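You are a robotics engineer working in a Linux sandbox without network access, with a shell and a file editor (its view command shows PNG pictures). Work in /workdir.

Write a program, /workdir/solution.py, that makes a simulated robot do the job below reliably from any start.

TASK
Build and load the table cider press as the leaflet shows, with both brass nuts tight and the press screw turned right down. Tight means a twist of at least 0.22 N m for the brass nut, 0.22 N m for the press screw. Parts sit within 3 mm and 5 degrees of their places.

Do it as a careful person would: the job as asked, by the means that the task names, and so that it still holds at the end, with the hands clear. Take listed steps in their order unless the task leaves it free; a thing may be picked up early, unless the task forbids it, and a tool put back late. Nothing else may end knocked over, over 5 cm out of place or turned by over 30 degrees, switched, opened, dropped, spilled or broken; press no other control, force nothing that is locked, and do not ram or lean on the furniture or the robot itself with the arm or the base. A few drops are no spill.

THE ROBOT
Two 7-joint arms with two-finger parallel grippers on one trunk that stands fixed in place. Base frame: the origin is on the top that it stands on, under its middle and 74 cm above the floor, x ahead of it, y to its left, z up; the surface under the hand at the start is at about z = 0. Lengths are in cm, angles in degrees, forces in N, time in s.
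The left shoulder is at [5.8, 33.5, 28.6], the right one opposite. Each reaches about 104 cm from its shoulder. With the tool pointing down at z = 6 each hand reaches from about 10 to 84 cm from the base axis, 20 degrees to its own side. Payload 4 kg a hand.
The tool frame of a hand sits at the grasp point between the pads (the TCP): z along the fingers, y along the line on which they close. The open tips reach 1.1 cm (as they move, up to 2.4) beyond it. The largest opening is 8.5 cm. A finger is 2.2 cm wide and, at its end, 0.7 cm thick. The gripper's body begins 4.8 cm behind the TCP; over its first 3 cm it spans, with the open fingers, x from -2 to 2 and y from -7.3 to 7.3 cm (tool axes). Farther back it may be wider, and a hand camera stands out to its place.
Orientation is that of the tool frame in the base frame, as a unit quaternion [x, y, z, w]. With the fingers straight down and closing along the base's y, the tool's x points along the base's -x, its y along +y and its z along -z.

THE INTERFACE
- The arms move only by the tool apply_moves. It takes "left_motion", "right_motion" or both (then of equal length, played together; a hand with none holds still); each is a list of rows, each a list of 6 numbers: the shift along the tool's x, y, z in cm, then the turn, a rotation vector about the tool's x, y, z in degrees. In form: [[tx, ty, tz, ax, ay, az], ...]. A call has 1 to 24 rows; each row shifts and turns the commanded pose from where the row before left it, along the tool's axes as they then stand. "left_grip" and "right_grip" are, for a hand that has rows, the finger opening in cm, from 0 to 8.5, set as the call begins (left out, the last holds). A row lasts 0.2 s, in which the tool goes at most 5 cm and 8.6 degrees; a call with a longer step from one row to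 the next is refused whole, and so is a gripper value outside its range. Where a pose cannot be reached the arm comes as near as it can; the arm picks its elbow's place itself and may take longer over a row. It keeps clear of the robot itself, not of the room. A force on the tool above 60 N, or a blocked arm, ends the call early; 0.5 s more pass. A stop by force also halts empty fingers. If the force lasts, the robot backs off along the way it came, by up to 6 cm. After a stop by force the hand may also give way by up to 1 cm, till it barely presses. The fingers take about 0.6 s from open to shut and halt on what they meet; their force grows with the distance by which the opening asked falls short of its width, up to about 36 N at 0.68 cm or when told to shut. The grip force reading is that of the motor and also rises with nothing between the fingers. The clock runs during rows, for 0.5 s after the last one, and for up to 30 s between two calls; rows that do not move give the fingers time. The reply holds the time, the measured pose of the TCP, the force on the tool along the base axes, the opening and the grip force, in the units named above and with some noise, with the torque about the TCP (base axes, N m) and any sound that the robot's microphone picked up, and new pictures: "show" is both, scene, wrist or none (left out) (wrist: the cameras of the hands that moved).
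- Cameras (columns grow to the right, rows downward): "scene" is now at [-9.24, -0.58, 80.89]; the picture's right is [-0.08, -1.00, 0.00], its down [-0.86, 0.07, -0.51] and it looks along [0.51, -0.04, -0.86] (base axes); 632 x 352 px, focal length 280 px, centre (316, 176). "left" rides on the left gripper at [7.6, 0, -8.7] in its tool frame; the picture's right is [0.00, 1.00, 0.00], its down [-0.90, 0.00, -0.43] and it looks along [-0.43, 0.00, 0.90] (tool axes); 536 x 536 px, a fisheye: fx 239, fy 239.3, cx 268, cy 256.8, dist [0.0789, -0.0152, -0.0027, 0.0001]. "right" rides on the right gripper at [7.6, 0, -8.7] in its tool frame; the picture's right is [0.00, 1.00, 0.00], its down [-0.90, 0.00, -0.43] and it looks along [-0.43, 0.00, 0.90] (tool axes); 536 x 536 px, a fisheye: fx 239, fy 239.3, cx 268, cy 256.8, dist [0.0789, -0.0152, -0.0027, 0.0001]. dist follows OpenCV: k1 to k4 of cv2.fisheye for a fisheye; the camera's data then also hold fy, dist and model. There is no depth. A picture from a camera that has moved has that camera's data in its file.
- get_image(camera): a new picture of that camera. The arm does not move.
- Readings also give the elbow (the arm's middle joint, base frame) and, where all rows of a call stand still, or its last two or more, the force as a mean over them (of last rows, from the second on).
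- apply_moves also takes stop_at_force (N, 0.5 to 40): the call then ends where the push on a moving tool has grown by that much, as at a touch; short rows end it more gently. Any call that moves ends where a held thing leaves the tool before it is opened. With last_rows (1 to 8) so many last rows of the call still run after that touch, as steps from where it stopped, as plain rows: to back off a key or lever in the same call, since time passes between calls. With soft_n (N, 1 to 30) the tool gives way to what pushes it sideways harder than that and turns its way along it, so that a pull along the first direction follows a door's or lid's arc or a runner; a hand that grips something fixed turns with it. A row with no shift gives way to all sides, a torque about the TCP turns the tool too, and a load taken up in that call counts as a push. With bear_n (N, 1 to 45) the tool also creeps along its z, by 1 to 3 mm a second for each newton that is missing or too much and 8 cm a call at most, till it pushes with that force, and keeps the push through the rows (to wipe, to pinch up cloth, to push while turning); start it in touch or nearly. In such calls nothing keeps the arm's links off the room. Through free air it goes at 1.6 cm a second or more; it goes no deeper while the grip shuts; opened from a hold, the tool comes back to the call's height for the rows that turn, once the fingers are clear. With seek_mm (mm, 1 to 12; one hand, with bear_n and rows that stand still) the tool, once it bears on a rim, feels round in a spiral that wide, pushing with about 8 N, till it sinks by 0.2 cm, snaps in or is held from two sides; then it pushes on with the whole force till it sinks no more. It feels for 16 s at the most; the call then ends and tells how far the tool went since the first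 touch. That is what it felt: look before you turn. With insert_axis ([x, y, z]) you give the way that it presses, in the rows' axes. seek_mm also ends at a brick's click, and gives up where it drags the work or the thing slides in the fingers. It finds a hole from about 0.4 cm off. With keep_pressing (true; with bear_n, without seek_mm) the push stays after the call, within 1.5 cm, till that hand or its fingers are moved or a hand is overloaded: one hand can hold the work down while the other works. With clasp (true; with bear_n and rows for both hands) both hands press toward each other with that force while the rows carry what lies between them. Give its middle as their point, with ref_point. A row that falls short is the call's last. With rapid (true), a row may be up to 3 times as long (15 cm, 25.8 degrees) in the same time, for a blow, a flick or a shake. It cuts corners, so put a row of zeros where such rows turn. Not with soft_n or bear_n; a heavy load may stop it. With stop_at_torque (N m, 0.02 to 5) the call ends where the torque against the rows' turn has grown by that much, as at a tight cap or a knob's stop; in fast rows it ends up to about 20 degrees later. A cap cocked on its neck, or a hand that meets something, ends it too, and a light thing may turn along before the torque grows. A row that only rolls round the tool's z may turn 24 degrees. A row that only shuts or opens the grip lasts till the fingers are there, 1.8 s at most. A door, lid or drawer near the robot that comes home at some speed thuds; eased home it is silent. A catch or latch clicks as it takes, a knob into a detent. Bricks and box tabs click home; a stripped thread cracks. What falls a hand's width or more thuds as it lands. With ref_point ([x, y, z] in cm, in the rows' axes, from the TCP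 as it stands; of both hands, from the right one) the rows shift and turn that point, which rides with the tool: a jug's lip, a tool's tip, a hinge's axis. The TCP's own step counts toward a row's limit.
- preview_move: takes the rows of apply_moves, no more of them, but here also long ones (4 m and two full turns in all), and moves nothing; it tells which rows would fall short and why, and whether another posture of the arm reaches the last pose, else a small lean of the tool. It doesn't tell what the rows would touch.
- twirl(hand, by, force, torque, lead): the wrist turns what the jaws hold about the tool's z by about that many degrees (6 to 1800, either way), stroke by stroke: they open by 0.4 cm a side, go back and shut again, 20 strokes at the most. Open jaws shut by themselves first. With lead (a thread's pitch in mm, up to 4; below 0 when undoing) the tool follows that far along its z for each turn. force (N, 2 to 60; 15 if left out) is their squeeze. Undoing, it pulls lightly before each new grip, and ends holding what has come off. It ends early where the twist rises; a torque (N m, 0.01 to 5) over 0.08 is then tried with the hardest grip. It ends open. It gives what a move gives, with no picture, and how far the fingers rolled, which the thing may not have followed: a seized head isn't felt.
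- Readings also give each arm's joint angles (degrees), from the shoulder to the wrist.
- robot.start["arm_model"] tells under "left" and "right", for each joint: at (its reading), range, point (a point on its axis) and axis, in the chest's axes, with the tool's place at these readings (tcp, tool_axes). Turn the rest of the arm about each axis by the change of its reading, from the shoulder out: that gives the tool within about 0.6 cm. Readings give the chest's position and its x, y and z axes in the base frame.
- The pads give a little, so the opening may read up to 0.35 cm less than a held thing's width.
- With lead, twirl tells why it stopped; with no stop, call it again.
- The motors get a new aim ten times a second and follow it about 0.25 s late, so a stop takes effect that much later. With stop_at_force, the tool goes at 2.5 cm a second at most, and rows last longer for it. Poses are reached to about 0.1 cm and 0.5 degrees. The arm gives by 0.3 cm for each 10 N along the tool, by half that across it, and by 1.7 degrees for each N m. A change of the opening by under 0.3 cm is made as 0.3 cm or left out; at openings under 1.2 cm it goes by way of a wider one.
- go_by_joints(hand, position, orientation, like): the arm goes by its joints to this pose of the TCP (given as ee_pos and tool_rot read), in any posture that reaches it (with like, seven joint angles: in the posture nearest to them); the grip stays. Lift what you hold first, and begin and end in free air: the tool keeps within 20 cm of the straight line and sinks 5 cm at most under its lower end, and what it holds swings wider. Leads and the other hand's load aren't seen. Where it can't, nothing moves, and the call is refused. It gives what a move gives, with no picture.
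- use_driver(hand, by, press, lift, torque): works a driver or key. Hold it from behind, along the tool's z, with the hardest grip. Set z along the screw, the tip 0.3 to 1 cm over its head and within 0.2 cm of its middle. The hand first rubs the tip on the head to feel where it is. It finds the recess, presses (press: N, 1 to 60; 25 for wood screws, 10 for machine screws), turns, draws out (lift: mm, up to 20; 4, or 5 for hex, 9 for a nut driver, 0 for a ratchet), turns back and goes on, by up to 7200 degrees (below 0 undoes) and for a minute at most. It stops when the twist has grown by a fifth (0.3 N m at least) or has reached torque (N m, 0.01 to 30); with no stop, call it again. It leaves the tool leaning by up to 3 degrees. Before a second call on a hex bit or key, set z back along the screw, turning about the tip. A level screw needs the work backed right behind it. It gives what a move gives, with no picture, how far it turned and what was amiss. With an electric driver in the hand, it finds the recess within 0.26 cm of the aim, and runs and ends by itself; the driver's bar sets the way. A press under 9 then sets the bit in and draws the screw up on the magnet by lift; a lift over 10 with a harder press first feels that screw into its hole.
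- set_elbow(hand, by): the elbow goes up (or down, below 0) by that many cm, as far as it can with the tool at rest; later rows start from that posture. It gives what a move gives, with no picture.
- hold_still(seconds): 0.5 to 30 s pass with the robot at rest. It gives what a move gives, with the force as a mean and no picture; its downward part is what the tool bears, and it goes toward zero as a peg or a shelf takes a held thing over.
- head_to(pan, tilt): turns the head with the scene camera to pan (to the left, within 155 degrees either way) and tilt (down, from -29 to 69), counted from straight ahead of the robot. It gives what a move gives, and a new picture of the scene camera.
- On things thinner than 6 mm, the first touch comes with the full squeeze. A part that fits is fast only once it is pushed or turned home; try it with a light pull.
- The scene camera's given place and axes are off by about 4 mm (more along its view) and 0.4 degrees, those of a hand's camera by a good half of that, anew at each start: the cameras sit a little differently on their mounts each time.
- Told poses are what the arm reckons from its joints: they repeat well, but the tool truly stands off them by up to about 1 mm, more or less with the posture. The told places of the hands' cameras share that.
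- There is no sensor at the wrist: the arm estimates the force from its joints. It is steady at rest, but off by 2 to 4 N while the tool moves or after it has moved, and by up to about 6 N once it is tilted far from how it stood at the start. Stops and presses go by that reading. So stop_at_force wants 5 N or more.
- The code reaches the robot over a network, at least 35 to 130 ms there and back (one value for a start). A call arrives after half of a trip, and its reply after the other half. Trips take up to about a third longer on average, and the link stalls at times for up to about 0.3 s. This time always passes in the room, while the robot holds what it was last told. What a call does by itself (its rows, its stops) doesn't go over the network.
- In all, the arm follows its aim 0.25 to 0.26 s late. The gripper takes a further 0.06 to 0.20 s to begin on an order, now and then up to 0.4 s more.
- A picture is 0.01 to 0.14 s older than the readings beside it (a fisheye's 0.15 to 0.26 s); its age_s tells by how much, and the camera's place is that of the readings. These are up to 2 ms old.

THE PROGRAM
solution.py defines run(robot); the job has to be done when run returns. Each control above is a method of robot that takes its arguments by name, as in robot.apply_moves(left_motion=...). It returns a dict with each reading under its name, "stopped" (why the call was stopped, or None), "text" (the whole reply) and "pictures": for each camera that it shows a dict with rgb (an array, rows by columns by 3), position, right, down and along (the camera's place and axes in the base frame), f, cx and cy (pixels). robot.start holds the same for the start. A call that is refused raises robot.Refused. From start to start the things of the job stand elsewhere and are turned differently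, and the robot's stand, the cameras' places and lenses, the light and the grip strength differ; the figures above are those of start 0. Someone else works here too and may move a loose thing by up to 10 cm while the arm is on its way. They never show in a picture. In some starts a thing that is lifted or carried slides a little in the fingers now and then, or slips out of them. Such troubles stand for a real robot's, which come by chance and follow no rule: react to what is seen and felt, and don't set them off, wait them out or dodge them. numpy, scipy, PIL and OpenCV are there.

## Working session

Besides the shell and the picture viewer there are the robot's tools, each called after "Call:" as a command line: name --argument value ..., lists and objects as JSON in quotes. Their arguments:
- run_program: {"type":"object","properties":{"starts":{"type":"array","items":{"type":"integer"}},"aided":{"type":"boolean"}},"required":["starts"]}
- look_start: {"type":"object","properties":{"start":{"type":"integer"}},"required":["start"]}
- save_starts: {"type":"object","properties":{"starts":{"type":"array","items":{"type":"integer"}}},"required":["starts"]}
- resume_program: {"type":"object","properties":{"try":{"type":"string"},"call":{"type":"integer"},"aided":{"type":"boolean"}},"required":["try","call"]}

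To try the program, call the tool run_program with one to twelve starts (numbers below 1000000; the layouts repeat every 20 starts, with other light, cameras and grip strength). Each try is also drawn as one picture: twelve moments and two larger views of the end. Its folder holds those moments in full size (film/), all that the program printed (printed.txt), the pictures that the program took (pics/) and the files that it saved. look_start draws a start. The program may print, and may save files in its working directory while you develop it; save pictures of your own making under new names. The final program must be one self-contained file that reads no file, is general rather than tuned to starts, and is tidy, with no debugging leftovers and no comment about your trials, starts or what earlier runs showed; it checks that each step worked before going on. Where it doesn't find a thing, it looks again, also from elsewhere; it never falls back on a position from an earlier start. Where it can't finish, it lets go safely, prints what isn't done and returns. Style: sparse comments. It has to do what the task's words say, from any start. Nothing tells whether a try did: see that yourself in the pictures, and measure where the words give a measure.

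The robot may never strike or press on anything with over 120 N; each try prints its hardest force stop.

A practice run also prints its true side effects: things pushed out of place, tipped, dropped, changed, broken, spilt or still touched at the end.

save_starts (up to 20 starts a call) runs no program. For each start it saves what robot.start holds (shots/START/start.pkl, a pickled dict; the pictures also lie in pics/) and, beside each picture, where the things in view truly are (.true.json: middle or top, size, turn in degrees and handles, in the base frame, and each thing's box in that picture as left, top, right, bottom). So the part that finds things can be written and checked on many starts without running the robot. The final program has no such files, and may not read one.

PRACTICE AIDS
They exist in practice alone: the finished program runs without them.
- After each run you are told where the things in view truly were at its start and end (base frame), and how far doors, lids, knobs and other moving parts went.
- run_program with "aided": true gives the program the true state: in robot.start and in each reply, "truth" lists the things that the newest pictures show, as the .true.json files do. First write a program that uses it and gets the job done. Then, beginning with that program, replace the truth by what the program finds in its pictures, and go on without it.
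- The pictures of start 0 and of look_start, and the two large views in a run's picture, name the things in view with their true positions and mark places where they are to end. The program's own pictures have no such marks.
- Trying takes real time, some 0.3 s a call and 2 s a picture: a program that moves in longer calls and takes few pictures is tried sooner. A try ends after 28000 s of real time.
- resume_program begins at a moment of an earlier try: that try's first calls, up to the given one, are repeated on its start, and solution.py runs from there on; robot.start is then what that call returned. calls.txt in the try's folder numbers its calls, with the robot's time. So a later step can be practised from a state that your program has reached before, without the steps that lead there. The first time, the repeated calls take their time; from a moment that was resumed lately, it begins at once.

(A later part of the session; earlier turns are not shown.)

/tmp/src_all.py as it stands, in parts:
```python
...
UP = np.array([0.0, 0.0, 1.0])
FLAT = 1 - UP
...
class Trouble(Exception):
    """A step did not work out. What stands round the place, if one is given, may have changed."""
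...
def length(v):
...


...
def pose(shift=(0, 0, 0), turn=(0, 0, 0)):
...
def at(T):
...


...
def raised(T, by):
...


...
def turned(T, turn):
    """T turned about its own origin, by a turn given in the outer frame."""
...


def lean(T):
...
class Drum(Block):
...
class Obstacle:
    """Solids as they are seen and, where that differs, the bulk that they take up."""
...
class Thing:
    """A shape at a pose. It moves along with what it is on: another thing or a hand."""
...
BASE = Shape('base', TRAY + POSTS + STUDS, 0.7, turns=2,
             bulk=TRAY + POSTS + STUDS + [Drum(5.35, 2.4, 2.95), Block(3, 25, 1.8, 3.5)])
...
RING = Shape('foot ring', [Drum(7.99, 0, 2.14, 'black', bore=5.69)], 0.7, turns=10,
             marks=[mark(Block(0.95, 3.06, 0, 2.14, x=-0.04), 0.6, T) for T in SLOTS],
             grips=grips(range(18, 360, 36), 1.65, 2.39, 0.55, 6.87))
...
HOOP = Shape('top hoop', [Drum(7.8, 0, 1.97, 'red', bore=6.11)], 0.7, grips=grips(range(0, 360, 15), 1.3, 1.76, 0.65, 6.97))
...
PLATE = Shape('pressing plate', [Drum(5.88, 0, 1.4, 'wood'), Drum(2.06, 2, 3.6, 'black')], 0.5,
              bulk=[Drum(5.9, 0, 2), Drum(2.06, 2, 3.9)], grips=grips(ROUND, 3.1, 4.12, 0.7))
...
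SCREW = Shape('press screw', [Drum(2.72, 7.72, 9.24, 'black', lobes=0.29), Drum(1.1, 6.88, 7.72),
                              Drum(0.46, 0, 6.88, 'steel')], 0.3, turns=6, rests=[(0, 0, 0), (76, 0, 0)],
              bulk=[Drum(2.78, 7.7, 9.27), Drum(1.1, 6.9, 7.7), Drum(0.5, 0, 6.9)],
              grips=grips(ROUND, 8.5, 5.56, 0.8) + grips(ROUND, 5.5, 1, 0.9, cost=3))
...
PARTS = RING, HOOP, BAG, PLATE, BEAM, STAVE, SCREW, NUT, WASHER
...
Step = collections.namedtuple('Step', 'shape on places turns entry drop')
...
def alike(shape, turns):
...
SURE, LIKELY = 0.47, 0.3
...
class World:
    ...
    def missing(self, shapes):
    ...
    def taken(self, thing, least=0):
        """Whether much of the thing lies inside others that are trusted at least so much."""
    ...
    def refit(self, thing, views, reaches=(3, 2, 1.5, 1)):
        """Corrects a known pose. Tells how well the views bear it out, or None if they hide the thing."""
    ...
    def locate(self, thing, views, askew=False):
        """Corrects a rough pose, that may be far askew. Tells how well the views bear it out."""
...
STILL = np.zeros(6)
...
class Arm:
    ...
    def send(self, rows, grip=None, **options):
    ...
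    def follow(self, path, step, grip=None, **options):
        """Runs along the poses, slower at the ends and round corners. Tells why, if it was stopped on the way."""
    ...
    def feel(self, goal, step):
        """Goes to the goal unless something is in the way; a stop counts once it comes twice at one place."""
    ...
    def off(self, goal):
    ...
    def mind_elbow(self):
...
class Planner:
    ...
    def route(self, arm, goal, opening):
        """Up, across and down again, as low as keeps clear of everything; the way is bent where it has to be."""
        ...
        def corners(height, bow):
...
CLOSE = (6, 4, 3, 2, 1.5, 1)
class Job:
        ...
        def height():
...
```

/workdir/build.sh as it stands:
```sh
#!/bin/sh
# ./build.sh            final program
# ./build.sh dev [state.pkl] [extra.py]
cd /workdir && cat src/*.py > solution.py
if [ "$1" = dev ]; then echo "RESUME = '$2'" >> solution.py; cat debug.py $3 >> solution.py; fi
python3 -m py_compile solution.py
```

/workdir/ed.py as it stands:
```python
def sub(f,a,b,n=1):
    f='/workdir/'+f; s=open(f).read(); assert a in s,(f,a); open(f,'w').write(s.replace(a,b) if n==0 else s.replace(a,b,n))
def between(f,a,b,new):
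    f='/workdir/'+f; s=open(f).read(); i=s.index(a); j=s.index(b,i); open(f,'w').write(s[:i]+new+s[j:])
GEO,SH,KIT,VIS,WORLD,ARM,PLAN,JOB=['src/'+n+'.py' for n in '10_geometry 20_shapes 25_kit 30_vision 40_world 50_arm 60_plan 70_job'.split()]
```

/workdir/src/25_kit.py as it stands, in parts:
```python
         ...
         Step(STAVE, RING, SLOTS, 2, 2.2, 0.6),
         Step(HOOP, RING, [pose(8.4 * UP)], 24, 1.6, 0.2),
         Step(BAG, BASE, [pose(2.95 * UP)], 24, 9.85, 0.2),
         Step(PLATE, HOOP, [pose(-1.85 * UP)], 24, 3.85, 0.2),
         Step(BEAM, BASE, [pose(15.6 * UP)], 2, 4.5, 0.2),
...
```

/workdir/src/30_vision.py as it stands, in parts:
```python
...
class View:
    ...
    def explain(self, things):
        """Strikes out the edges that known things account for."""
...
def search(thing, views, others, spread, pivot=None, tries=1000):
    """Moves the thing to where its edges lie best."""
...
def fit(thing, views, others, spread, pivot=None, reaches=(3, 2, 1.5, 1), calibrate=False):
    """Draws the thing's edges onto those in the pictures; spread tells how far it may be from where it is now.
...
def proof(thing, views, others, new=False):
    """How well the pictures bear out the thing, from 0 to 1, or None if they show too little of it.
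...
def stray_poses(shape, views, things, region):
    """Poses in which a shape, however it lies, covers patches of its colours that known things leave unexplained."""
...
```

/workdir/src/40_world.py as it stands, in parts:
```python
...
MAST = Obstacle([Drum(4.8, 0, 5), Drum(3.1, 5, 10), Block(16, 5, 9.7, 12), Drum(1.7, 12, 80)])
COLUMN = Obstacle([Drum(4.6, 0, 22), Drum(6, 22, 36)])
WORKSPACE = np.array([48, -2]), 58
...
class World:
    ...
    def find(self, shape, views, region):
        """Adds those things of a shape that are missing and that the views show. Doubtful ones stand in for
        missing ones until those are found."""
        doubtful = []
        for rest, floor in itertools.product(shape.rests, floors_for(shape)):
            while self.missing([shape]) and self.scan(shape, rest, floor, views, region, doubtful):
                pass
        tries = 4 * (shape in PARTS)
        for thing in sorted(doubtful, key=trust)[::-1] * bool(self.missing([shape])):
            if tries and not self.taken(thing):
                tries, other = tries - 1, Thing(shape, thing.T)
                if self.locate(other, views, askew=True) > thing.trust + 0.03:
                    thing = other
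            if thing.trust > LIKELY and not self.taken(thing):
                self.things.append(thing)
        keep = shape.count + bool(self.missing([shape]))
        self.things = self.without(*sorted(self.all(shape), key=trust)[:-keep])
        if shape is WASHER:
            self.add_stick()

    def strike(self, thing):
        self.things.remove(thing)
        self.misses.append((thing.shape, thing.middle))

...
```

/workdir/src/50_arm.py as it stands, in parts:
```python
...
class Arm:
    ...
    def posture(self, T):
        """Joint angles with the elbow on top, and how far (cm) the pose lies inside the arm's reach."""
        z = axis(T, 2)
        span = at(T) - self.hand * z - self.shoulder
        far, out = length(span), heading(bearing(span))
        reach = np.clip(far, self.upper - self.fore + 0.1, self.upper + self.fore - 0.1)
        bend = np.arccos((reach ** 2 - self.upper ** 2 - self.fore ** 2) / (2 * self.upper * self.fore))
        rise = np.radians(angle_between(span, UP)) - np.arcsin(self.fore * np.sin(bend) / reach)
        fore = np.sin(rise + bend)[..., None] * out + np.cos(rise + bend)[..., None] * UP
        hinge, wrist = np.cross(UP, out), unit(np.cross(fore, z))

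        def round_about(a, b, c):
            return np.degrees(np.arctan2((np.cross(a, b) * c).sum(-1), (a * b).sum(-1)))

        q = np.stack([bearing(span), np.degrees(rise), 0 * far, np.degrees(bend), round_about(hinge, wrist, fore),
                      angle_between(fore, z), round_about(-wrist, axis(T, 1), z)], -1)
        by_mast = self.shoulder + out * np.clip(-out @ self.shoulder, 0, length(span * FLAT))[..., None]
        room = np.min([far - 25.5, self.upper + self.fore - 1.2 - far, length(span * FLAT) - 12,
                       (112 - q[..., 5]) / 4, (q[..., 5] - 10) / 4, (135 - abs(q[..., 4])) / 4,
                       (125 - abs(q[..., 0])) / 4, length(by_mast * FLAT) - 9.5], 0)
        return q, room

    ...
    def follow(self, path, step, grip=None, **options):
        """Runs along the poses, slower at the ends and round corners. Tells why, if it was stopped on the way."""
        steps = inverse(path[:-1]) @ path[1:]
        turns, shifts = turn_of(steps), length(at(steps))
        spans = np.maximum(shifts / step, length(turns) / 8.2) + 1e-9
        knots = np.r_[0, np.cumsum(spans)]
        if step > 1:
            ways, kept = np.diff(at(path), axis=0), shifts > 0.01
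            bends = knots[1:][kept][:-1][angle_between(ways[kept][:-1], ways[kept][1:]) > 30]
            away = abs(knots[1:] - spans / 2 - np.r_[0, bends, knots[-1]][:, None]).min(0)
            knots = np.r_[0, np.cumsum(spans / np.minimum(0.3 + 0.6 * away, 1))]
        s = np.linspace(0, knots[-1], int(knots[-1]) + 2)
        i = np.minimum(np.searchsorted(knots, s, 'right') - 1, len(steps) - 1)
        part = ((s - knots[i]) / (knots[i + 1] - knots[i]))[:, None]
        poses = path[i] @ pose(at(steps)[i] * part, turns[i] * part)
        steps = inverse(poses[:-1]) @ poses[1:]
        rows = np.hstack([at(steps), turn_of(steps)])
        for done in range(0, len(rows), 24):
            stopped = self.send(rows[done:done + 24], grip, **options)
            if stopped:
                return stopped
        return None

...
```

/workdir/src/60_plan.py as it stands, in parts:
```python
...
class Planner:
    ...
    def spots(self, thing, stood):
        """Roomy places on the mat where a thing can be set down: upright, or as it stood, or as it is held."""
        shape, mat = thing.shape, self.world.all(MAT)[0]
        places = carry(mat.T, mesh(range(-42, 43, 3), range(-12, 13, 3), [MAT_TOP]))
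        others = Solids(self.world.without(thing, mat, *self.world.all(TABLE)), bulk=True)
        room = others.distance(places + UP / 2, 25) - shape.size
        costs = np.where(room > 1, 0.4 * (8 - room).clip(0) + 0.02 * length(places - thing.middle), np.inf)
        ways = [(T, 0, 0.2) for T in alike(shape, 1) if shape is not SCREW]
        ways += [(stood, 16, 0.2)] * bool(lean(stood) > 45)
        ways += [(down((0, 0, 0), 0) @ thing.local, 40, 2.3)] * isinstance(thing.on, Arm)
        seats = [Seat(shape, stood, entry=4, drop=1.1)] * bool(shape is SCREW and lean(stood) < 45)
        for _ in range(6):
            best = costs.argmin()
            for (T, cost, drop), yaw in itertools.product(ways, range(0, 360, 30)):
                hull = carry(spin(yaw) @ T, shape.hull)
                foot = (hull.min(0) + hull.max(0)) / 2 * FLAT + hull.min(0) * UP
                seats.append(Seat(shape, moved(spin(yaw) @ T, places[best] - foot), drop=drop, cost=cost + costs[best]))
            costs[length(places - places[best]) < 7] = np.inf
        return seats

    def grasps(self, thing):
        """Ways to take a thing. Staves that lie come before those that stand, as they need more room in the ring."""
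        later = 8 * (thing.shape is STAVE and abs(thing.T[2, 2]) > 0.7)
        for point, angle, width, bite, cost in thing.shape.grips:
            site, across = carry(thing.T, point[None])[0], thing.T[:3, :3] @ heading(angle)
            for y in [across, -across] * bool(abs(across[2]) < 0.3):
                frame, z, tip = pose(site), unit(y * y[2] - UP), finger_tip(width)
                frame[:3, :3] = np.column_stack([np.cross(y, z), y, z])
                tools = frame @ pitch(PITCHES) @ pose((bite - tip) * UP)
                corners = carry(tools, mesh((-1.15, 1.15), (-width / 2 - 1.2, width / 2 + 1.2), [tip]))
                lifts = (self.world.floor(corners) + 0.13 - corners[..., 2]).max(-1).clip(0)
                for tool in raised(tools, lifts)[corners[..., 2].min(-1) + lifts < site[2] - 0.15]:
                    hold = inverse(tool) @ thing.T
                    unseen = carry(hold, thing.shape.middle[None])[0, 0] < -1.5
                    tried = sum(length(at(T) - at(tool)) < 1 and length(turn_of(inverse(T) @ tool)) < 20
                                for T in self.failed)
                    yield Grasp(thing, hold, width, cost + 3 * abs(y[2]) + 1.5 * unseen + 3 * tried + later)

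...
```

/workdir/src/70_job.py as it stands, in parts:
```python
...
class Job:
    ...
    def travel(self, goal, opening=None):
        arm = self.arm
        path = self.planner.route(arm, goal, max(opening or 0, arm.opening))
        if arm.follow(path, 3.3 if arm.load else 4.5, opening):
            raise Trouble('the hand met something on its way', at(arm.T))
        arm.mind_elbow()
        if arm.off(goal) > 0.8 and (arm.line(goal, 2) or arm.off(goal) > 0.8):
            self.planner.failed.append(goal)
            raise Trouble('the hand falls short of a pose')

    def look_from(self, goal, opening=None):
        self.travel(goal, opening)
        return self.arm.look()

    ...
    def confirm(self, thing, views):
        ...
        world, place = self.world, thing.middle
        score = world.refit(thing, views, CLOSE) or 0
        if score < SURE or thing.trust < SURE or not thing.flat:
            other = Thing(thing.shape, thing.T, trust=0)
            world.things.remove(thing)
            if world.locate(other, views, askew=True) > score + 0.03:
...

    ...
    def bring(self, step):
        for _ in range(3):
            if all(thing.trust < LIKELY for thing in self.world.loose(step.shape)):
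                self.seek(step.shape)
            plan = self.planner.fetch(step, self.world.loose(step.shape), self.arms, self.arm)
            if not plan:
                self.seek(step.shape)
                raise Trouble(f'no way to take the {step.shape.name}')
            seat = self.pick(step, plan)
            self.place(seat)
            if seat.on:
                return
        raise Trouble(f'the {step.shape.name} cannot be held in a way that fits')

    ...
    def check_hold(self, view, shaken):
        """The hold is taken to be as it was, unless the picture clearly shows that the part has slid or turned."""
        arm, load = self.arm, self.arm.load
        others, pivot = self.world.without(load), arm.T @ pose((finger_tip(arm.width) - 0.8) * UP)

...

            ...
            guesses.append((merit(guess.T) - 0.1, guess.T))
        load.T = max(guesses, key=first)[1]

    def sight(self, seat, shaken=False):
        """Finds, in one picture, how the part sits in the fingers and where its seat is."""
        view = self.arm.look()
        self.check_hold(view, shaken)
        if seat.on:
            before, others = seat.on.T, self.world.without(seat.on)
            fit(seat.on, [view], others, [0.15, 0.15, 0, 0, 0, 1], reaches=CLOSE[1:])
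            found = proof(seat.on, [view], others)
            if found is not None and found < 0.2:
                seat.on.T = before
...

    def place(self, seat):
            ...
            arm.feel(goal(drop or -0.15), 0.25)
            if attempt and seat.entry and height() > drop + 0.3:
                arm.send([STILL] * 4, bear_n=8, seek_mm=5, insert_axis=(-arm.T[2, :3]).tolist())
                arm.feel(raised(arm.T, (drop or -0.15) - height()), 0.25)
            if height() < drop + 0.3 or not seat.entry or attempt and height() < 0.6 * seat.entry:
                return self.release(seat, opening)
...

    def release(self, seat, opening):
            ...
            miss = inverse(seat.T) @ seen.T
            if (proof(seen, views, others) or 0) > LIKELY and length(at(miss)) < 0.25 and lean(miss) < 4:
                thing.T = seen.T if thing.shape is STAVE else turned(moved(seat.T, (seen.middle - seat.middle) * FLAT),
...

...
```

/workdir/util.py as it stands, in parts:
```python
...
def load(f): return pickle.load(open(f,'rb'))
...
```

```bash
cd /workdir; cat debug.py; cat rp.py; cat mock.py; cat y1.py; cat z5.py; cat z2.py; cat z3.py; ls runs
```

```text
# ======== dev only
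import pickle, time, os, traceback
np.set_printoptions(precision=2, suppress=True, linewidth=220)
NAMES = {s.name: s for s in FIXTURES + PARTS + (MAT,)}
OBST = dict(table=TABLE, mast=MAST, column=COLUMN, stick=STICK)
class Dev: n = 0; t = 0; job = None; truth = None; pics = 0
def log(*a):
    with open('log.txt', 'a') as f: print(f'[{Dev.n} {Dev.t:.0f}]', *[round(float(x), 2) if isinstance(x, (float, np.floating)) else x for x in a], file=f)
def state(job):
    W = job.world; L = []
    for t in W.things:
        n = t.shape.name if isinstance(t.shape, Shape) else ([k for k, v in OBST.items() if v is t.shape] or [t.shape.bulk])[0]
        L.append((n, t.local, t.flat, t.trust, None if not t.on else t.on.side if isinstance(t.on, Arm) else W.things.index(t.on) if t.on in W.things else None))
    return dict(things=L, mounts=[a.mount.copy() for a in job.arms], arm=job.arm.side, width=job.arm.width, stood=job.stood, tight=[W.things.index(t) for t in job.tight], leaflet=W.leaflet)
def unstate(job, S):
    W = job.world; W.things = []
    for n, T, fl, tr, on in S['things']:
        if isinstance(n, str): sh = NAMES.get(n) or OBST[n]
        else: sh = Obstacle([Block(.1, .1, -1, 0)]); sh.bulk = n
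        W.things.append(Thing(sh, T, fl, tr))
    A = {a.side: a for a in job.arms}
    for t, row in zip(W.things, S['things']):
        if isinstance(row[4], str): t.on = A[row[4]]; t.on.load = t; t.on.width = S['width']
        elif row[4] is not None: t.on = W.things[row[4]]
    for a, m in zip(job.arms, S['mounts']): a.mount[:] = m
    job.arm = A[S['arm']]; job.stood = S['stood']; job.tight = [W.things[i] for i in S['tight']]; job.planner.unseen = []; W.leaflet = S.get('leaflet', W.leaflet)
def true_near(thing):
    tr = Dev.truth
    if not tr: return ''
    if isinstance(tr, dict): tr = tr.get('things') or [t for v in tr.values() for t in (v['things'] if isinstance(v, dict) else v)]
    c = [t for t in tr if thing.shape.name.split()[-1] in t['name']]
    if not c: return ''
    t = min(c, key=lambda t: length(thing.middle - t['centre']))
    return f"err {(thing.middle - t['centre']).round(2)} lean {float(lean(thing.T)):.1f}/{t.get('tilt')}"
class Spy:
    def __init__(s, r): s.r = r; s.start = r.start; s.Refused = r.Refused
    def __getattr__(s, name):
        def f(**k):
            out = getattr(s.r, name)(**k); Dev.n += 1; Dev.t = out.get('time', Dev.t)
            side = k.get('hand') or ('left' if 'left_motion' in k else 'right')
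            if out.get('pictures'): Dev.truth = out.get('truth'); Dev.pics += 1
            extra = [x for x in out['text'].split('\n') if x and not x.startswith(('left_', 'right_', 'time', 'chest', 'head', 'hardest', 'stops so', 'stopped')) and 'joints allow' not in x and 'picture' not in x and 'age_s' not in x]
            if out['stopped'] or extra or name != 'apply_moves' or 'bear_n' in k:
                log('   call', name, {a: b for a, b in k.items() if 'motion' not in a and a not in ('hand', 'insert_axis')}, np.array(out[side + '_ee_pos']), 'F', out[side + '_ft_force'], 'T', out[side + '_ft_torque'], 'o', out[side + '_opening'], 'j7', out[side + '_joint angles'][6], (out['stopped'] or '')[:(70 if name == 'apply_moves' else 300)], [e[:200] for e in extra])
            return out
        return f
def wrap_method(cls, name, before=None, after=None):
    old = getattr(cls, name)
    def new(self, *a, **k):
        b = before(self, *a, **k) if before else None
        r = old(self, *a, **k)
        if after: after(self, r, b, *a, **k)
        return r
    setattr(cls, name, new)
_proof = proof
def proof(thing, views, others, new=False):
    r = _proof(thing, views, others, new); Dev.proofs.append((thing.shape.name[-5:], None if r is None else round(float(r), 2))); return r
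Dev.proofs = []
def clear(*a, **k): Dev.proofs = []
def checkpoint(job, *a):
    pickle.dump(state(job), open(f'state{Dev.n}.pkl', 'wb'))
def vec(T): return np.r_[at(T), turn_of(T)]
wrap_method(Job, 'bring', lambda j, step: (checkpoint(j), log('BRING', step.shape.name)))
wrap_method(Job, 'tighten', lambda j, t: (checkpoint(j), clear(), log('TIGHTEN', t.shape.name, vec(t.T))), lambda j, r, b, t: log('tight', vec(t.T), Dev.proofs))
wrap_method(World, 'track', lambda w, t, v, s: t.T, lambda w, r, b, t, v, s: log(' track', t.shape.name, vec(t.T), 'moved', at(t.T) - at(b), 'score', r, 'base', vec(w.all(BASE)[0].T)))
wrap_method(Job, 'survey', None, lambda j, r, b: log('SURVEY', [a.mount for a in j.arms], 'missing', [s.name for s in j.world.missing(FIXTURES + PARTS)], *[f'\n      {t.shape.name} {t.middle.round(1)} {t.trust:.2f} {"" if t.flat else round(float(lean(t.T)))}' for t in j.world.things if isinstance(t.shape, Shape)]))
wrap_method(World, 'review', None, lambda w, r, b, views, region: log('REVIEW', region, 'missing', [s.name for s in w.missing(FIXTURES + PARTS)], *[f'{t.shape.name} {t.middle.round(1)} {t.trust:.2f} {"" if t.flat else round(float(lean(t.T)))};' for t in w.things if isinstance(t.shape, Shape) and not t.on and t.shape in PARTS]))
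wrap_method(Planner, 'fetch', None, lambda p, r, b, *a: log(' plan', *([] if not r else [r.arm.side, r.cost, r.grasp.thing.middle, 'w', r.grasp.width, 'tilt', 180 - lean(r.grasp.tool()), 180 - lean(r.grasp.tool(r.seat.T)), 'to', r.seat.middle, '' if r.seat.on else 'SPOT'])))
wrap_method(Job, 'confirm', lambda j, t, v: (clear(), t.middle)[1], lambda j, r, b, t, v: log(' confirm', t.middle - b, Dev.proofs, true_near(t)))
wrap_method(Job, 'pick', None, lambda j, r, b, *a: (log(' picked', j.arm.opening), checkpoint(j)))
wrap_method(Job, 'sight', lambda j, s, *a: (clear(), j.arm.load.local, s.T)[1:], lambda j, r, b, s, *a: log(' sight hold', vec(j.arm.load.local @ inverse(b[0]))[3:], at(j.arm.load.local) - at(b[0]), 'seat', at(s.T) - at(b[1]), [p[1] for p in Dev.proofs], true_near(j.arm.load)))
wrap_method(Job, 'release', lambda j, s, o: (clear(), log(' release at', j.arm.load.middle - s.middle, 'F', j.arm.reading[j.arm.side + '_ft_force']), j.arm.load)[2], lambda j, r, b, s, o: log(' seated', b.middle - s.middle, Dev.proofs, true_near(b)))
_print = print
def print(*a, **k):
    if 'file' in k: return _print(*a, **k)
    log('PRINT', *a, Dev.proofs[-6:]); _print(*a)
def run(robot):
    job = Dev.job = Job(Spy(robot)); t0 = time.time()
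    if RESUME:
        unstate(job, pickle.load(open(RESUME, 'rb'))); job.survey = lambda: None; Dev.n = int(RESUME.split('state')[-1][:-4])
    try:
        if 'experiment' in globals(): return experiment(job)
        job.build()
    except (Trouble, robot.Refused) as trouble:
        print('Stopping:', trouble)
    except Exception:
        print(traceback.format_exc()); return
    job.finish(); checkpoint(job); log('END real', time.time() - t0, 'pics', Dev.pics)
# offline replay helpers for dev runs
from dev import *
import json
from PIL import Image
RESUME=''
_d=open('/workdir/debug.py').read(); exec(_d[:_d.index('def true_near')].replace("def log(","def _log("))
_S=survey(20)[0]['start']
class _R: start=_S; Refused=Exception
def camtool(p):
    u,_,v=np.linalg.svd(np.column_stack([p[k] for k in ('right','down','along')])); T=np.eye(4); T[:3,:3]=u@v; T[:3,3]=p['position']; return T
_a=Arm(_R,'left'); CAM=inverse(_a.T)@camtool(_S['pictures']['left'])
def pics(run):
    out=[]
    for f in sorted(glob.glob(f'/workdir/runs/{run}/pics/*.json')):
        if 'true' in f or 'scene' in f: continue
        p=json.load(open(f)); p['file']=f[:-5]; p['side']=f[:-5].split('_')[-1]; p['n']=int(os.path.basename(f).split('_')[0]); p['tool']=camtool(p)@inverse(CAM); out.append(p)
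    return sorted(out,key=lambda p:p['n'])
def setup(run,n):
    job=Job(_R); unstate(job,load(f'/workdir/runs/{run}/state{n}.pkl')); return job
def view_of(job,p,opening):
    a=[x for x in job.arms if x.side==p['side']][0]; r=dict(a.reading); r[a.side+'_ee_pos']=at(p['tool']); r[a.side+'_tool_rot']=Rotation.from_matrix(p['tool'][:3,:3]).as_quat(); r[a.side+'_opening']=opening; a.reading=r
    q=dict(p); q['rgb']=np.array(Image.open(p['file']+'.png').convert('RGB'))
    for k in ('position','right','down','along'): q[k]=np.array(q[k])
    return View(q,a.mount,p['tool'],opening)
def first_state(run): return min(int(os.path.basename(f)[5:-4]) for f in glob.glob(f'/workdir/runs/{run}/state*.pkl'))
def survey_views(run,n=16):
    job=setup(run,first_state(run)); P=[p for p in pics(run) if p['n']>0][:n]
    return job,[view_of(job,p,8.5) for p in P]
def truth0(run):
    f=sorted(glob.glob(f'/workdir/runs/{run}/pics/*scene*.true.json'))
    return json.load(open(f[0])) if f else None
def by_call(run):
    """pictures by call number"""
    C=[l.split() for l in open(f'/workdir/runs/{run}/calls.txt')]; P={p['n']:p for p in pics(run)}; out={}; k=0
    for c in C:
        k+=3 if c[-1]=='set_elbow' else 1
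        if k in P: out[int(c[0])]=P[k]
    return out
# ideal robot on a surveyed world: tests planner and job logic
from dev import *
import sys,dev
class Mock:
    class Refused(Exception): pass
    def __init__(s,start):
        s.start=start; s.r=dict(start); s.t=0; s.job=None; s.calls=0; s.worst=(9,None)
    def apply_moves(s,**k):
        side='left' if 'left_motion' in k else 'right'; a=[x for x in s.job.arms if x.side==side][0]; T=a.T; r=dict(s.r); s.calls+=1
        rows=np.array(k[side+'_motion']); assert 1<=len(rows)<=24; roll=a.roll
        for row in rows:
            assert length(row[:3])<=5 and (length(row[3:])<=8.6 or (abs(row[:5]).max()==0 and abs(row[5])<=24)),row
            T=T@pose(row[:3],row[3:]); s.t+=max(.2,length(row[:3])/2.5 if 'stop_at_force' in k else 0)
            q,room=a.posture(T); roll+=wrap(q[6]-roll)
            if room<-1 or abs(roll)>175: print('   REACH',side,at(T),room,roll,'from',at(a.T),a.roll,len(rows))
        s.t+=.6
        r[side+'_ee_pos']=at(T); r[side+'_tool_rot']=Rotation.from_matrix(T[:3,:3]).as_quat(); q[6]=roll*a.sense; r[side+'_joint angles']=q
        qq=q; r[side+'_elbow']=a.shoulder+a.upper*axis(spin(qq[0])@pitch(qq[1]),2)
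        if side+'_grip' in k: r[side+'_opening']=k[side+'_grip'] or s.width; s.t+=.5*(len(rows)==1)
        r['stopped']=None; r['time']=s.t; r['text']=''; s.r=r; return r
    def twirl(s,**k): return s.r
    def set_elbow(s,**k): return s.r
def test(k,verbose):
    W,V,S,T,C=restore(k); W.add_stick(); rb=Mock(S['start']); job=Job(rb); rb.job=job; job.world=job.planner.world=W; job.planner.unseen=[]
    for t in W.things:
        if t.trust<SURE and t.shape is not STAVE: t.trust=.5
    Arm.look=lambda s:s.send([STILL]*2); job.survey=lambda:None; job.confirm=lambda *a:None; job.sight=lambda seat,s=0:job.arm.look()
    def release(seat,opening):
        a=job.arm; t=a.load; a.load=None; t.attach(seat.on); t.T=seat.T; t.flat=True; a.grip(opening); a.line(raised(a.T,HOVER),2); a.look()
    job.release=release; job.tighten=lambda t:job.tight.append(t)
    def seek(shape): raise Trouble('seek '+shape.name)
    job.seek=seek; W.review=lambda *a:None
    f=job.planner.fetch; log=[]
    def fetch(step,things,arms,w):
        t=time.time(); p=f(step,things,arms,w); t=time.time()-t
        if p:
            rb.width=p.grasp.width
            if len(arms)==2:
                m=f"{step.shape.name[-5:]} {p.arm.side[0]} c{p.cost:.1f} w{p.grasp.width} tilt {180-lean(p.grasp.tool()):.0f}>{180-lean(p.grasp.tool(p.seat.T)):.0f} {'' if p.seat.on else 'SPOT'} t{t:.1f}"
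                if verbose or p.cost>11+8*(step.shape is STAVE) or not p.seat.on or t>4: print('  ',m,p.grasp.thing.middle.round())
        return p
    job.planner.fetch=fetch
    ro=job.planner.route
    def route(arm,goal,op):
        t=time.time(); p=ro(arm,goal,op); t=time.time()-t
        if t>1: print('   slow route',round(t,1))
        g=job.planner.obstacles(arm).gaps(p,arm.spheres(op)).min(-1)
        if g.min()<min(g[0],g[-1],1)-.3: print('   route gap',round(g.min(),2),round(g[0],2),round(g[-1],2),at(p[0]).round(),at(goal).round())
        return p
    job.planner.route=route
    t0=time.time(); print(k)
    try: job.build()
    except Trouble as e: print('STOP',e)
    job.finish(); print('   sim',round(rb.t),'cpu',round(time.time()-t0),'calls',rb.calls)
if __name__=='__main__':
    for k in sys.argv[1:]:
        if k!='q': test(int(k),len(sys.argv)==2)
from rp import *
run='016_start69'
job=setup(run,262); W=job.world
st=W.loose(STAVE)[0]; print(st.T, st.trust)
P=pics(run); ims=[]
V=[view_of(job,p,8.5) for p in P if p['n']>300][:40]
V=best_views(V,st.middle,3)
for v in V:
    im=overlay(v,[st],3,(st.middle,600))
    ims.append(im)
from PIL import Image
sc=np.array(Image.open(f'runs/{run}/pics/000_scene.png').convert('RGB'))[200:350,240:390]
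ims.append(cv2.resize(sc,(600,600),interpolation=cv2.INTER_CUBIC))
save('a',grid(ims,2))
pl=job.planner
for g in pl.grasps(st):
    T=g.tool()
    e=[a.posture(T)[1] for a in job.arms]; e2=[a.effort(T,HOVER)[0] for a in job.arms]
    line=raised(T,RISES); gap=pl.obstacles(job.arms[0],st).gaps(line,hand_spheres(g.width+.9,g.width)).min()
    if axis(T,1)[0]>0: print(at(T),axis(T,2),g.width,np.array(e),np.array(e2),round(gap,2))
from rp import *
def test(W,V,shape,region,c=None,tag=''):
    t0=time.time(); sure=[t for t in W.things if t.trust>=SURE]
    for v in V: v.explain(sure)
    ims=[]
    for T in stray_poses(shape,V,sure,region):
        t=Thing(shape,T,trust=0); m=t.middle; l=lean(T); s=W.locate(t,V,True)
        print(tag,shape.name,m,round(float(l)),'->',t.middle,round(float(lean(t.T))),round(s,2),t.flat,round(time.time()-t0,1))
        bv=best_views(V,t.middle,1)
        if bv: ims.append(overlay(bv[0],[t],4,(t.middle,300)))
    return ims
if __name__=='__main__':
    run='016_start66'; job=setup(run,403); W=job.world; P=pics(run)
    V2=[view_of(job,p,8.5) for p in P if p['n']>480]; W.things=W.without(*W.loose(NUT)); ims=[]
    for VV in V2[:18],V2[18:36]: ims+=test(W,VV,NUT,WORKSPACE)
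    job,V=survey_views(run); ims+=test(job.world,V,NUT,WORKSPACE,tag='survey')
    save('a',grid(ims,6))
from rp import *
import re,sys
for want,shape,h in (('foot ring',RING,2.4+5),('top hoop',HOOP,10.8+5.1),('pressing plate',PLATE,8.95+7.35),('beam',BEAM,15.6+8),('pulp bag',BAG,2.95+13.35)):
  print(want)
  for run in sorted(os.path.basename(d) for d in glob.glob('runs/016_*')):
    L=open(f'runs/{run}/log.txt').read().split('\n'); P=pics(run); kind=None
    for l in L:
        if 'BRING' in l: kind=l.split('BRING ')[1]
        if kind!=want or not l.startswith('['): continue
        n=int(l[1:].split()[0])
        if ' picked' in l: st=n; op=float(l.split()[-1]); sight=None
        if ' seated' in l:
            off=np.array(re.search(r'seated \[(.*?)\]',l).group(1).split(),float)
            job=setup(run,st); arm=job.arm; ld=arm.load; B=at(job.world.all(BASE)[0].T)
            c=[p for p in P if p['side']==arm.side and length(at(p['tool']@ld.local)-B-h*UP)<.7 and lean(p['tool']@ld.local)<2]
            if not c: continue
            v=view_of(job,c[0],op); others=job.world.without(ld)
            pivot=arm.T@pose((finger_tip(arm.width)-.8)*UP); out=[]
            for sp in [.05,.03,.05,1,1,2],:
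                g=Thing(shape,ld.T); fit(g,[v],others,sp,pivot,CLOSE); out+=[g.middle-ld.middle,turn_of(g.T@inverse(ld.T)),round(proof(g,[v],others) or 0,2)]
            print(run[-2:],round(float(180-lean(arm.T))),'off',off[:2],'p0',round(proof(ld,[v],others) or 0,2),*out)
from rp import *
import re,sys
# ring refit in sight pictures by tool tilt, against the ring's estimate before
for run in sorted(os.path.basename(d) for d in glob.glob('runs/01[56]_*')):
    if not os.path.exists(f'runs/{run}/log.txt'): continue
    L=open(f'runs/{run}/log.txt').read().split('\n'); P=pics(run); kind=None; done=set()
    for l in L:
        if 'BRING' in l: kind=l.split('BRING ')[1]
        if kind!='stave' or not l.startswith('['): continue
        n=int(l[1:].split()[0])
        if ' plan ' in l: plan=l
        if ' picked' in l and 'SPOT' not in plan:
            m=re.search(r'tilt ([\d.]+) ([\d.]+) to \[(.*?)\]',plan)
            if float(m.group(2))<30: continue
            op=float(l.split()[-1]); job=setup(run,n); arm=job.arm; ld=arm.load; W=job.world; ring=W.all(RING)[0]; to=np.array(m.group(3).split(),float)
            c=[p for p in P if p['n']>n and p['side']==arm.side and length((carry(p['tool']@ld.local,STAVE.middle[None])[0]-to)*FLAT)<.7 and lean(p['tool']@ld.local)%177<3][:2]
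            for p in c:
                v=view_of(job,p,op); out=[]; T0=ring.T; u=unit((at(T0)-at(v.frame))*FLAT); el=angle_between(at(v.frame)-at(T0),UP)
                for sp in [.15,.15,0,0,0,1],[.15,.15,.15,0,0,1]:
                    ring.T=T0; fit(ring,[v],W.without(ring),sp,reaches=CLOSE[1:]); d=at(ring.T)-at(T0); out+=[np.array([d@u,d@np.cross(UP,u),d[2]]),round(proof(ring,[v],W.without(ring)) or 0,2)]
                ring.T=T0
                print(run[-2:],n,'tilt',round(float(180-lean(arm.T))),'view',round(float(el)),round(float(length(at(v.frame)-at(T0)))),*out,flush=True)
002_start1
003_start0
004_start0
005_start0
006_start0
007_start0
008_start0
009_start20
009_start24
009_start25
009_start30
010_start21
010_start22
010_start23
010_start26
010_start27
010_start28
010_start29
010_start31
010_start32
010_start33
010_start34
010_start35
011_start0
012_start0
013_start20
013_start21
013_start22
013_start23
014_start22
015_start36
015_start37
015_start38
015_start39
015_start41
015_start44
015_start45
015_start47
016_start57
016_start59
016_start60
016_start61
016_start62
016_start63
016_start64
016_start66
016_start67
016_start68
016_start69
016_start70
017_start29
017_start9
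```

```bash
cd /workdir; cat dev.py; cat s6.py; cat y5.py; cat y3.py
```

```text
import glob,pickle,time,os
src=''.join(open(f).read() for f in sorted(glob.glob('/workdir/src/*.py')))
exec(compile(src,'/tmp/src_all.py','exec')); open('/tmp/src_all.py','w').write(src)
from util import load,save,grid
np.set_printoptions(precision=2,suppress=True,linewidth=200)
def survey(k):
    S=load(glob.glob(f'/workdir/runs/0*_start{k}/survey.pkl')[0]); M={'left':np.zeros(6),'right':np.zeros(6)}
    V=[View(v[1],M[v[0]],v[2],v[3]) for v in S['views']]; T=S['start']['truth']
    w=[t for t in T if t['name']=='washer'][0]['centre']
    return S,V,M,T,np.array([w[0]+17.68,w[1]-41.68,1.2])
def overlay(view,things,k=3,crop=None,mask=False):
    im=view.rgb.copy()
    if mask: im[view.clear==0]+=(0,0,70)
    im=cv2.resize(im.clip(0,255).astype('u1'),None,fx=k,fy=k,interpolation=cv2.INTER_CUBIC); so=Solids(things)
    for t in things:
        if not hasattr(t.shape,'edges') or t.shape is MAT: continue
        for u in view.open_edges(t,so)[1]: cv2.circle(im,(int(round((u[0]+.5)*k-.5)),int(round((u[1]+.5)*k-.5))),1,(0,255,0),-1)
    if crop is not None:
        c=(view.project(np.array(crop[0],float))*k).astype(int); h=crop[1]//2; im=np.pad(im,((2000,2000),(2000,2000),(0,0)))[c[1]-h+2000:c[1]+h+2000,c[0]-h+2000:c[0]+h+2000]
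    return im
def restore(k):
    M0,L=pickle.load(open(f'/tmp/w{k}.pkl','rb')); S,V,M,T,C=survey(k)
    for s in M: M[s][:]=M0[s]
    W=World([np.array([5.8,33.5,28.6]),np.array([5.8,-33.5,28.6])]); names={s.name:s for s in FIXTURES+PARTS+(MAT,)}
    for n,Tm,fl,tr in L:
        if isinstance(n,str): t=Thing(names[n],Tm)
        else: o=Obstacle([Block(.1,.1,-1,0)]); o.bulk=n; t=Thing(o,Tm)
        t.flat=fl; t.trust=tr; W.things.append(t)
    return W,V,S,T,C
from dev import *
import sys
for k in map(int,sys.argv[1:]):
    W,V,S,T,C=restore(k); t0=time.time()
    W.things=[t for t in W.things if t.shape in (TABLE,MAST,COLUMN,BASE,MAT)]
    W.fence_leaflet(V,WORKSPACE)
    for shape in RING, HOOP, BAG, PLATE, BEAM, RACK, STAVE, HOLDER, NUT, WASHER, SCREW: W.find(shape,V,WORKSPACE)
    bad=[t['name']+str(t['centre']) for t in T if min(length(x.middle-t['centre']) for x in W.things if isinstance(x.shape,Shape))>.5]
    print(k,round(time.time()-t0),'missing',[s.name for s in W.missing(FIXTURES+PARTS)],len(W.all(STAVE)),'BAD' if bad else '',bad,*[f'{t.shape.name} {t.middle.round(1)} {t.trust:.2f} {"" if t.flat else round(float(lean(t.T)))};' for t in W.things if isinstance(t.shape,Shape) and (t.trust<.5 or t.shape is SCREW or (not t.flat and t.shape not in (HOOP,PLATE)))],flush=True)
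    pickle.dump((pickle.load(open(f'/tmp/w{k}.pkl','rb'))[0],[(t.shape.name if isinstance(t.shape,Shape) else t.shape.bulk,t.T,t.flat,t.trust) for t in W.things if t.shape not in (TABLE,MAST,COLUMN,STICK)]),open(f'/tmp/w{k}.pkl','wb'))
from rp import *
import sys
for run in sorted(glob.glob(f'runs/{sys.argv[1]}_*')):
    run=run[5:]; ns=sorted(int(os.path.basename(f)[5:-4]) for f in glob.glob(f'/workdir/runs/{run}/state*.pkl')); out=[]
    for n in ns[2:30:2]:
        W=setup(run,n).world; r=W.all(RING)[0]
        if r.on and not isinstance(r.on,Arm): out.append(f'{wrap(bearing(axis(r.local,0)),36):.1f}/{length(at(r.local)[:2])*10:.0f}')
    print(run[-2:],' '.join(out),'base',W.all(BASE)[0].T[:2,3],round(float(bearing(axis(W.all(BASE)[0].T,0))),1))
import glob,re
for f in sorted(glob.glob('runs/01[56]_*/log.txt')):
    L=[l.rstrip() for l in open(f) if 'set_elbow' not in l]
    cur=None;kind=None
    for l in L:
        if 'BRING' in l: kind=l.split('BRING ')[1]
        if ' plan ' in l: plan=l
        if ' picked' in l: cur=dict(plan=plan,s=[],seek=0,kind=kind,n=l.split()[0])
        if cur:
            if 'sight' in l: cur['s'].append(re.search(r'seat \[(.*?)\]',l).group(1).split()[:2])
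            if 'seek_mm' in l: cur['seek']+=1
            if ' seated' in l or 'PRINT' in l:
                m=re.search(r'plan (\w+).* w ([\d.]+) tilt ([\d.]+) ([\d.]+)',cur['plan'])
                if m and (float(m.group(4))>28 or len(cur['s'])>2):
                    print(f[5:16],cur['n'],cur['kind'],m.groups(),'SPOT' if 'SPOT' in cur['plan'] else '',len(cur['s']),'seek',cur['seek'],' '.join(','.join(s) for s in cur['s']),'|',l.split('] ',1)[1][:50])
                cur=None
```

```bash
cd /workdir; cp -r src old/src017b; cat > e2.py <<'EOF'
from ed import *
# 1
sub(WORLD,"""        keep = shape.count + bool(self.missing([shape]))
""","""        if shape in PARTS and self.missing([shape]):
            self.find_strays(shape, views, region)
        keep = shape.count + bool(self.missing([shape]))
""")
sub(WORLD,"""    def strike(self, thing):
""","""    def find_strays(self, shape, views, region):
        sure = [thing for thing in self.things if thing.trust >= SURE]
        for view in views:
            view.explain(sure)
        for T in stray_poses(shape, views, sure, region):
            thing = Thing(shape, T, trust=0)
            if self.locate(thing, views, askew=True) > LIKELY and not self.taken(thing, thing.trust):
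                self.add(thing)
            if not self.missing([shape]):
                break

    def add(self, thing):
        self.things.append(thing)
        self.things = [other for other in self.things if other.trust >= min(SURE, thing.trust) or not self.taken(other)]

    def strike(self, thing):
""")
sub(WORLD,"""                    self.things.append(thing)
                    self.things = [other for other in self.things if other.trust >= SURE or not self.taken(other)]
""","""                    self.add(thing)
""")
# 2
sub(WORLD,"COLUMN = Obstacle([Drum(4.6, 0, 22), Drum(6, 22, 36)])","COLUMN = Obstacle([Drum(4.6, 0, 22), Drum(6, 22, 36)], bulk=[Drum(5.6, 0, 22), Drum(6.8, 22, 36)])")
sub(ARM,"(125 - abs(q[..., 0])) / 4","(112 - abs(q[..., 0])) / 4")
sub(ARM,"""        \"\"\"Runs along the poses, slower at the ends and round corners. Tells why, if it was stopped on the way.\"\"\"
""","""        \"\"\"Runs along the poses for as long as the arm keeps to them, slower at the ends and round corners.
        Tells why, if it was stopped on the way.\"\"\"
""")
sub(ARM,"""        for done in range(0, len(rows), 24):
            stopped =""","""        for done in range(0, len(rows), 24):
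            if done and self.off(poses[done]) > 1.5:
                break
            stopped =""")
between(JOB,"        path = self.planner.route(arm, goal, max(","    def look_from","""        for _ in range(3):
            path = self.planner.route(arm, goal, max(opening or 0, arm.opening))
            if arm.follow(path, 3.3 if arm.load else 4.5, opening):
                raise Trouble('the hand met something on its way', at(arm.T))
            arm.mind_elbow()
            if arm.off(goal) < 0.8:
                return
        self.planner.failed.append(goal)
        raise Trouble('the hand falls short of a pose')

""")
# 3
sub(PLAN,"bool(abs(across[2]) < 0.3)","bool(abs(across[2]) < 0.65)")
sub(PLAN,"can be set down: upright, or as it stood, or as it is held.","can be set down: best upright, else lying or as it is held.")
sub(PLAN,"""        ways = [(T, 0, 0.2) for T in alike(shape, 1) if shape is not SCREW]
        ways += [(stood, 16, 0.2)] * bool(lean(stood) > 45)
""","""        ways = [(rest @ T, lean(rest) / 7, 0.2) for rest in shape.rests[shape is SCREW:]
                for T in alike(shape, shape.turns if 45 < lean(rest) < 135 else 1)]
""")
# 5
sub(JOB,"""        score = world.refit(thing, views, CLOSE) or 0
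        if score < SURE""","""        score = world.refit(thing, views, CLOSE)
        if score is None:
            return
        if score < SURE""")
# 6
sub(JOB,"""        load.T = max(guesses, key=first)[1]
""","""        load.T = max(guesses, key=first)[1]
        if length((load.middle - at(pivot)) * FLAT) > 5:
            guess = Thing(load.shape, load.T)
            search(guess, [view], others, [0.1, 0.05, 0.1, 2, 2, 3.5], pivot)
            fit(guess, [view], others, [0.05, 0.03, 0.05, 1, 1, 2], pivot)
            if (proof(guess, [view], others) or 0) > SURE:
                load.T = guess.T
""")
sub(JOB,"""has slid or turned.\"\"\"
""","""has slid or turned.
        A part that is held far from its middle is measured anyway.\"\"\"
""")
sub(KIT,"Step(HOOP, RING, [pose(8.4 * UP)]","Step(HOOP, BASE, [pose(10.8 * UP)]")
sub(KIT,"Step(PLATE, HOOP, [pose(-1.85 * UP)]","Step(PLATE, BASE, [pose(8.95 * UP)]")
sub(JOB,"length(at(miss)) < 0.25","length(at(miss)) < 0.21")
# 7
sub(JOB,"""[0.15, 0.15, 0, 0, 0, 1], reaches=CLOSE[1:])
            found = proof(seat.on, [view], others)
""","""[0.15, 0.15, 0.15, 0, 0, 1], reaches=CLOSE[1:])
            found = proof(seat.on, [view], others)
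            seat.on.T = raised(seat.on.T, (at(before) - at(seat.on.T))[2])
""")
# 8
between(JOB,"            if attempt and seat.entry and height() > drop + 0.3:","            if height() < drop + 0.3 or","""            for spiral, caught in (1.5, drop + 0.3), (4, max(drop + 0.3, seat.entry - 0.5)):
                if attempt and seat.entry and height() > caught:
                    arm.send([STILL] * 4, bear_n=8, seek_mm=spiral, insert_axis=(-arm.T[2, :3]).tolist())
                    arm.feel(raised(arm.T, (drop or -0.15) - height()), 0.25)
""")
EOF
python3 e2.py && ./build.sh && ls runs/016_start69 | grep -v state; grep -h "slipped" runs/01[56]*/printed.txt; OMP_NUM_THREADS=1 python3 y1.py
```

```text
calls.txt
film
film.png
log.txt
pics
printed.txt
solution.py
Trying again: the foot ring slipped out
Trying again: the top hoop slipped out
Trying again: the stave slipped out
Trying again: the stave slipped out
Trying again: the stave slipped out
Trying again: the stave slipped out
Trying again: the press screw slipped out
Trying again: the stave slipped out
Trying again: the brass nut slipped out
[[ 0.06 -0.98 -0.19 11.36]
 [ 0.08 -0.18  0.98 -2.86]
 [-0.99 -0.07  0.07  0.9 ]
 [ 0.    0.    0.    1.  ]] 0.6482353719996791
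[11.07 -1.9   2.71] [ 0.07  0.01 -1.  ] 3 [-0.34 -0.85] [inf inf] -2.38
[11.13 -2.18  2.9 ] [ 0.03  0.22 -0.98] 3 [-10.65  -0.27] [inf inf] -1.5
[11.02 -1.61  2.9 ] [ 0.11 -0.19 -0.98] 3 [-2.03 -1.1 ] [inf inf] -3.5
[11.19 -2.45  2.97] [-0.01  0.41 -0.91] 3 [-8.12  0.2 ] [inf inf] -0.63
[10.98 -1.34  2.97] [ 0.14 -0.39 -0.91] 3 [-3.02 -7.35] [inf inf] -3.46
[11.24 -2.69  2.93] [-0.05  0.59 -0.81] 3 [-11.61   0.59] [inf inf] -0.0
[10.94 -1.09  2.93] [ 0.17 -0.57 -0.81] 3 [-3.64 -8.93] [inf inf] -3.18
[11.29 -2.86  2.82] [-0.08  0.7  -0.71] 3 [-13.45   0.85] [inf inf] -0.62
[10.92 -0.92  2.82] [ 0.18 -0.69 -0.71] 3 [ -3.92 -12.17] [inf inf] -2.89
[11.32 -2.96  2.7 ] [-0.1   0.78 -0.61] 3 [-13.15   1.03] [inf inf] -1.75
[10.91 -0.81  2.7 ] [ 0.19 -0.77 -0.61] 3 [ -4.06 -13.24] [inf inf] -3.13
[10.32  2.02  2.71] [ 0.07  0.01 -1.  ] 3 [-1.5  -1.23] [inf inf] -3.45
[10.37  1.74  2.9 ] [ 0.03  0.22 -0.98] 3 [-9.61 -0.58] [inf inf] -3.5
[10.27  2.31  2.9 ] [ 0.11 -0.19 -0.98] 3 [-2.77 -0.57] [inf inf] -2.79
[10.43  1.47  2.97] [-0.01  0.41 -0.91] 3 [-8.36 -0.02] [inf inf] -3.0
[10.22  2.58  2.97] [ 0.14 -0.39 -0.91] 3 [-3.58 -7.87] [inf inf] -1.92
[10.49  1.22  2.93] [-0.05  0.59 -0.81] 3 [-8.38  0.43] [inf inf] -3.04
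[10.19  2.83  2.93] [ 0.17 -0.57 -0.81] 3 [ -4.09 -12.81] [inf inf] -1.1
[10.53  1.06  2.82] [-0.08  0.7  -0.71] 3 [-10.85   0.72] [inf inf] -2.76
[10.17  2.99  2.82] [ 0.18 -0.69 -0.71] 3 [ -4.33 -15.75] [inf inf] -3.13
[10.56  0.95  2.7 ] [-0.1   0.78 -0.61] 3 [-11.32   0.92] [inf inf] -2.41
[10.15  3.11  2.7 ] [ 0.19 -0.77 -0.61] 3 [ -4.44 -16.09] [inf inf] -5.63
[9.56 5.94 3.52] [ 0.07  0.01 -1.  ] 3 [-2.35 -0.3 ] [inf inf] -0.6
[9.62 5.66 3.7 ] [ 0.03  0.22 -0.98] 3 [-1.38 -0.97] [inf inf] -1.95
[9.51 6.22 3.7 ] [ 0.11 -0.19 -0.98] 3 [-3.38 -3.96] [inf inf] 0.17
[9.67 5.39 3.78] [-0.01  0.41 -0.91] 3 [-8.22 -0.29] [inf inf] -3.23
[9.47 6.5  3.78] [ 0.14 -0.39 -0.91] 3 [ -4.06 -10.56] [inf inf] 0.22
[9.73 5.14 3.74] [-0.05  0.59 -0.81] 3 [-7.52  0.23] [inf inf] -3.39
[9.43 6.75 3.74] [ 0.17 -0.57 -0.81] 3 [ -4.49 -16.61] [inf inf] -3.15
[9.77 4.98 3.63] [-0.08  0.7  -0.71] 3 [-7.89  0.56] [inf inf] -3.28
[9.41 6.91 3.63] [ 0.18 -0.69 -0.71] 3 [ -4.69 -19.3 ] [inf inf] -6.69
[9.8  4.87 3.51] [-0.1   0.78 -0.61] 3 [-9.04  0.79] [inf inf] -3.28
[9.4  7.02 3.51] [ 0.19 -0.77 -0.61] 3 [ -4.78 -18.57] [inf inf] -8.68
```

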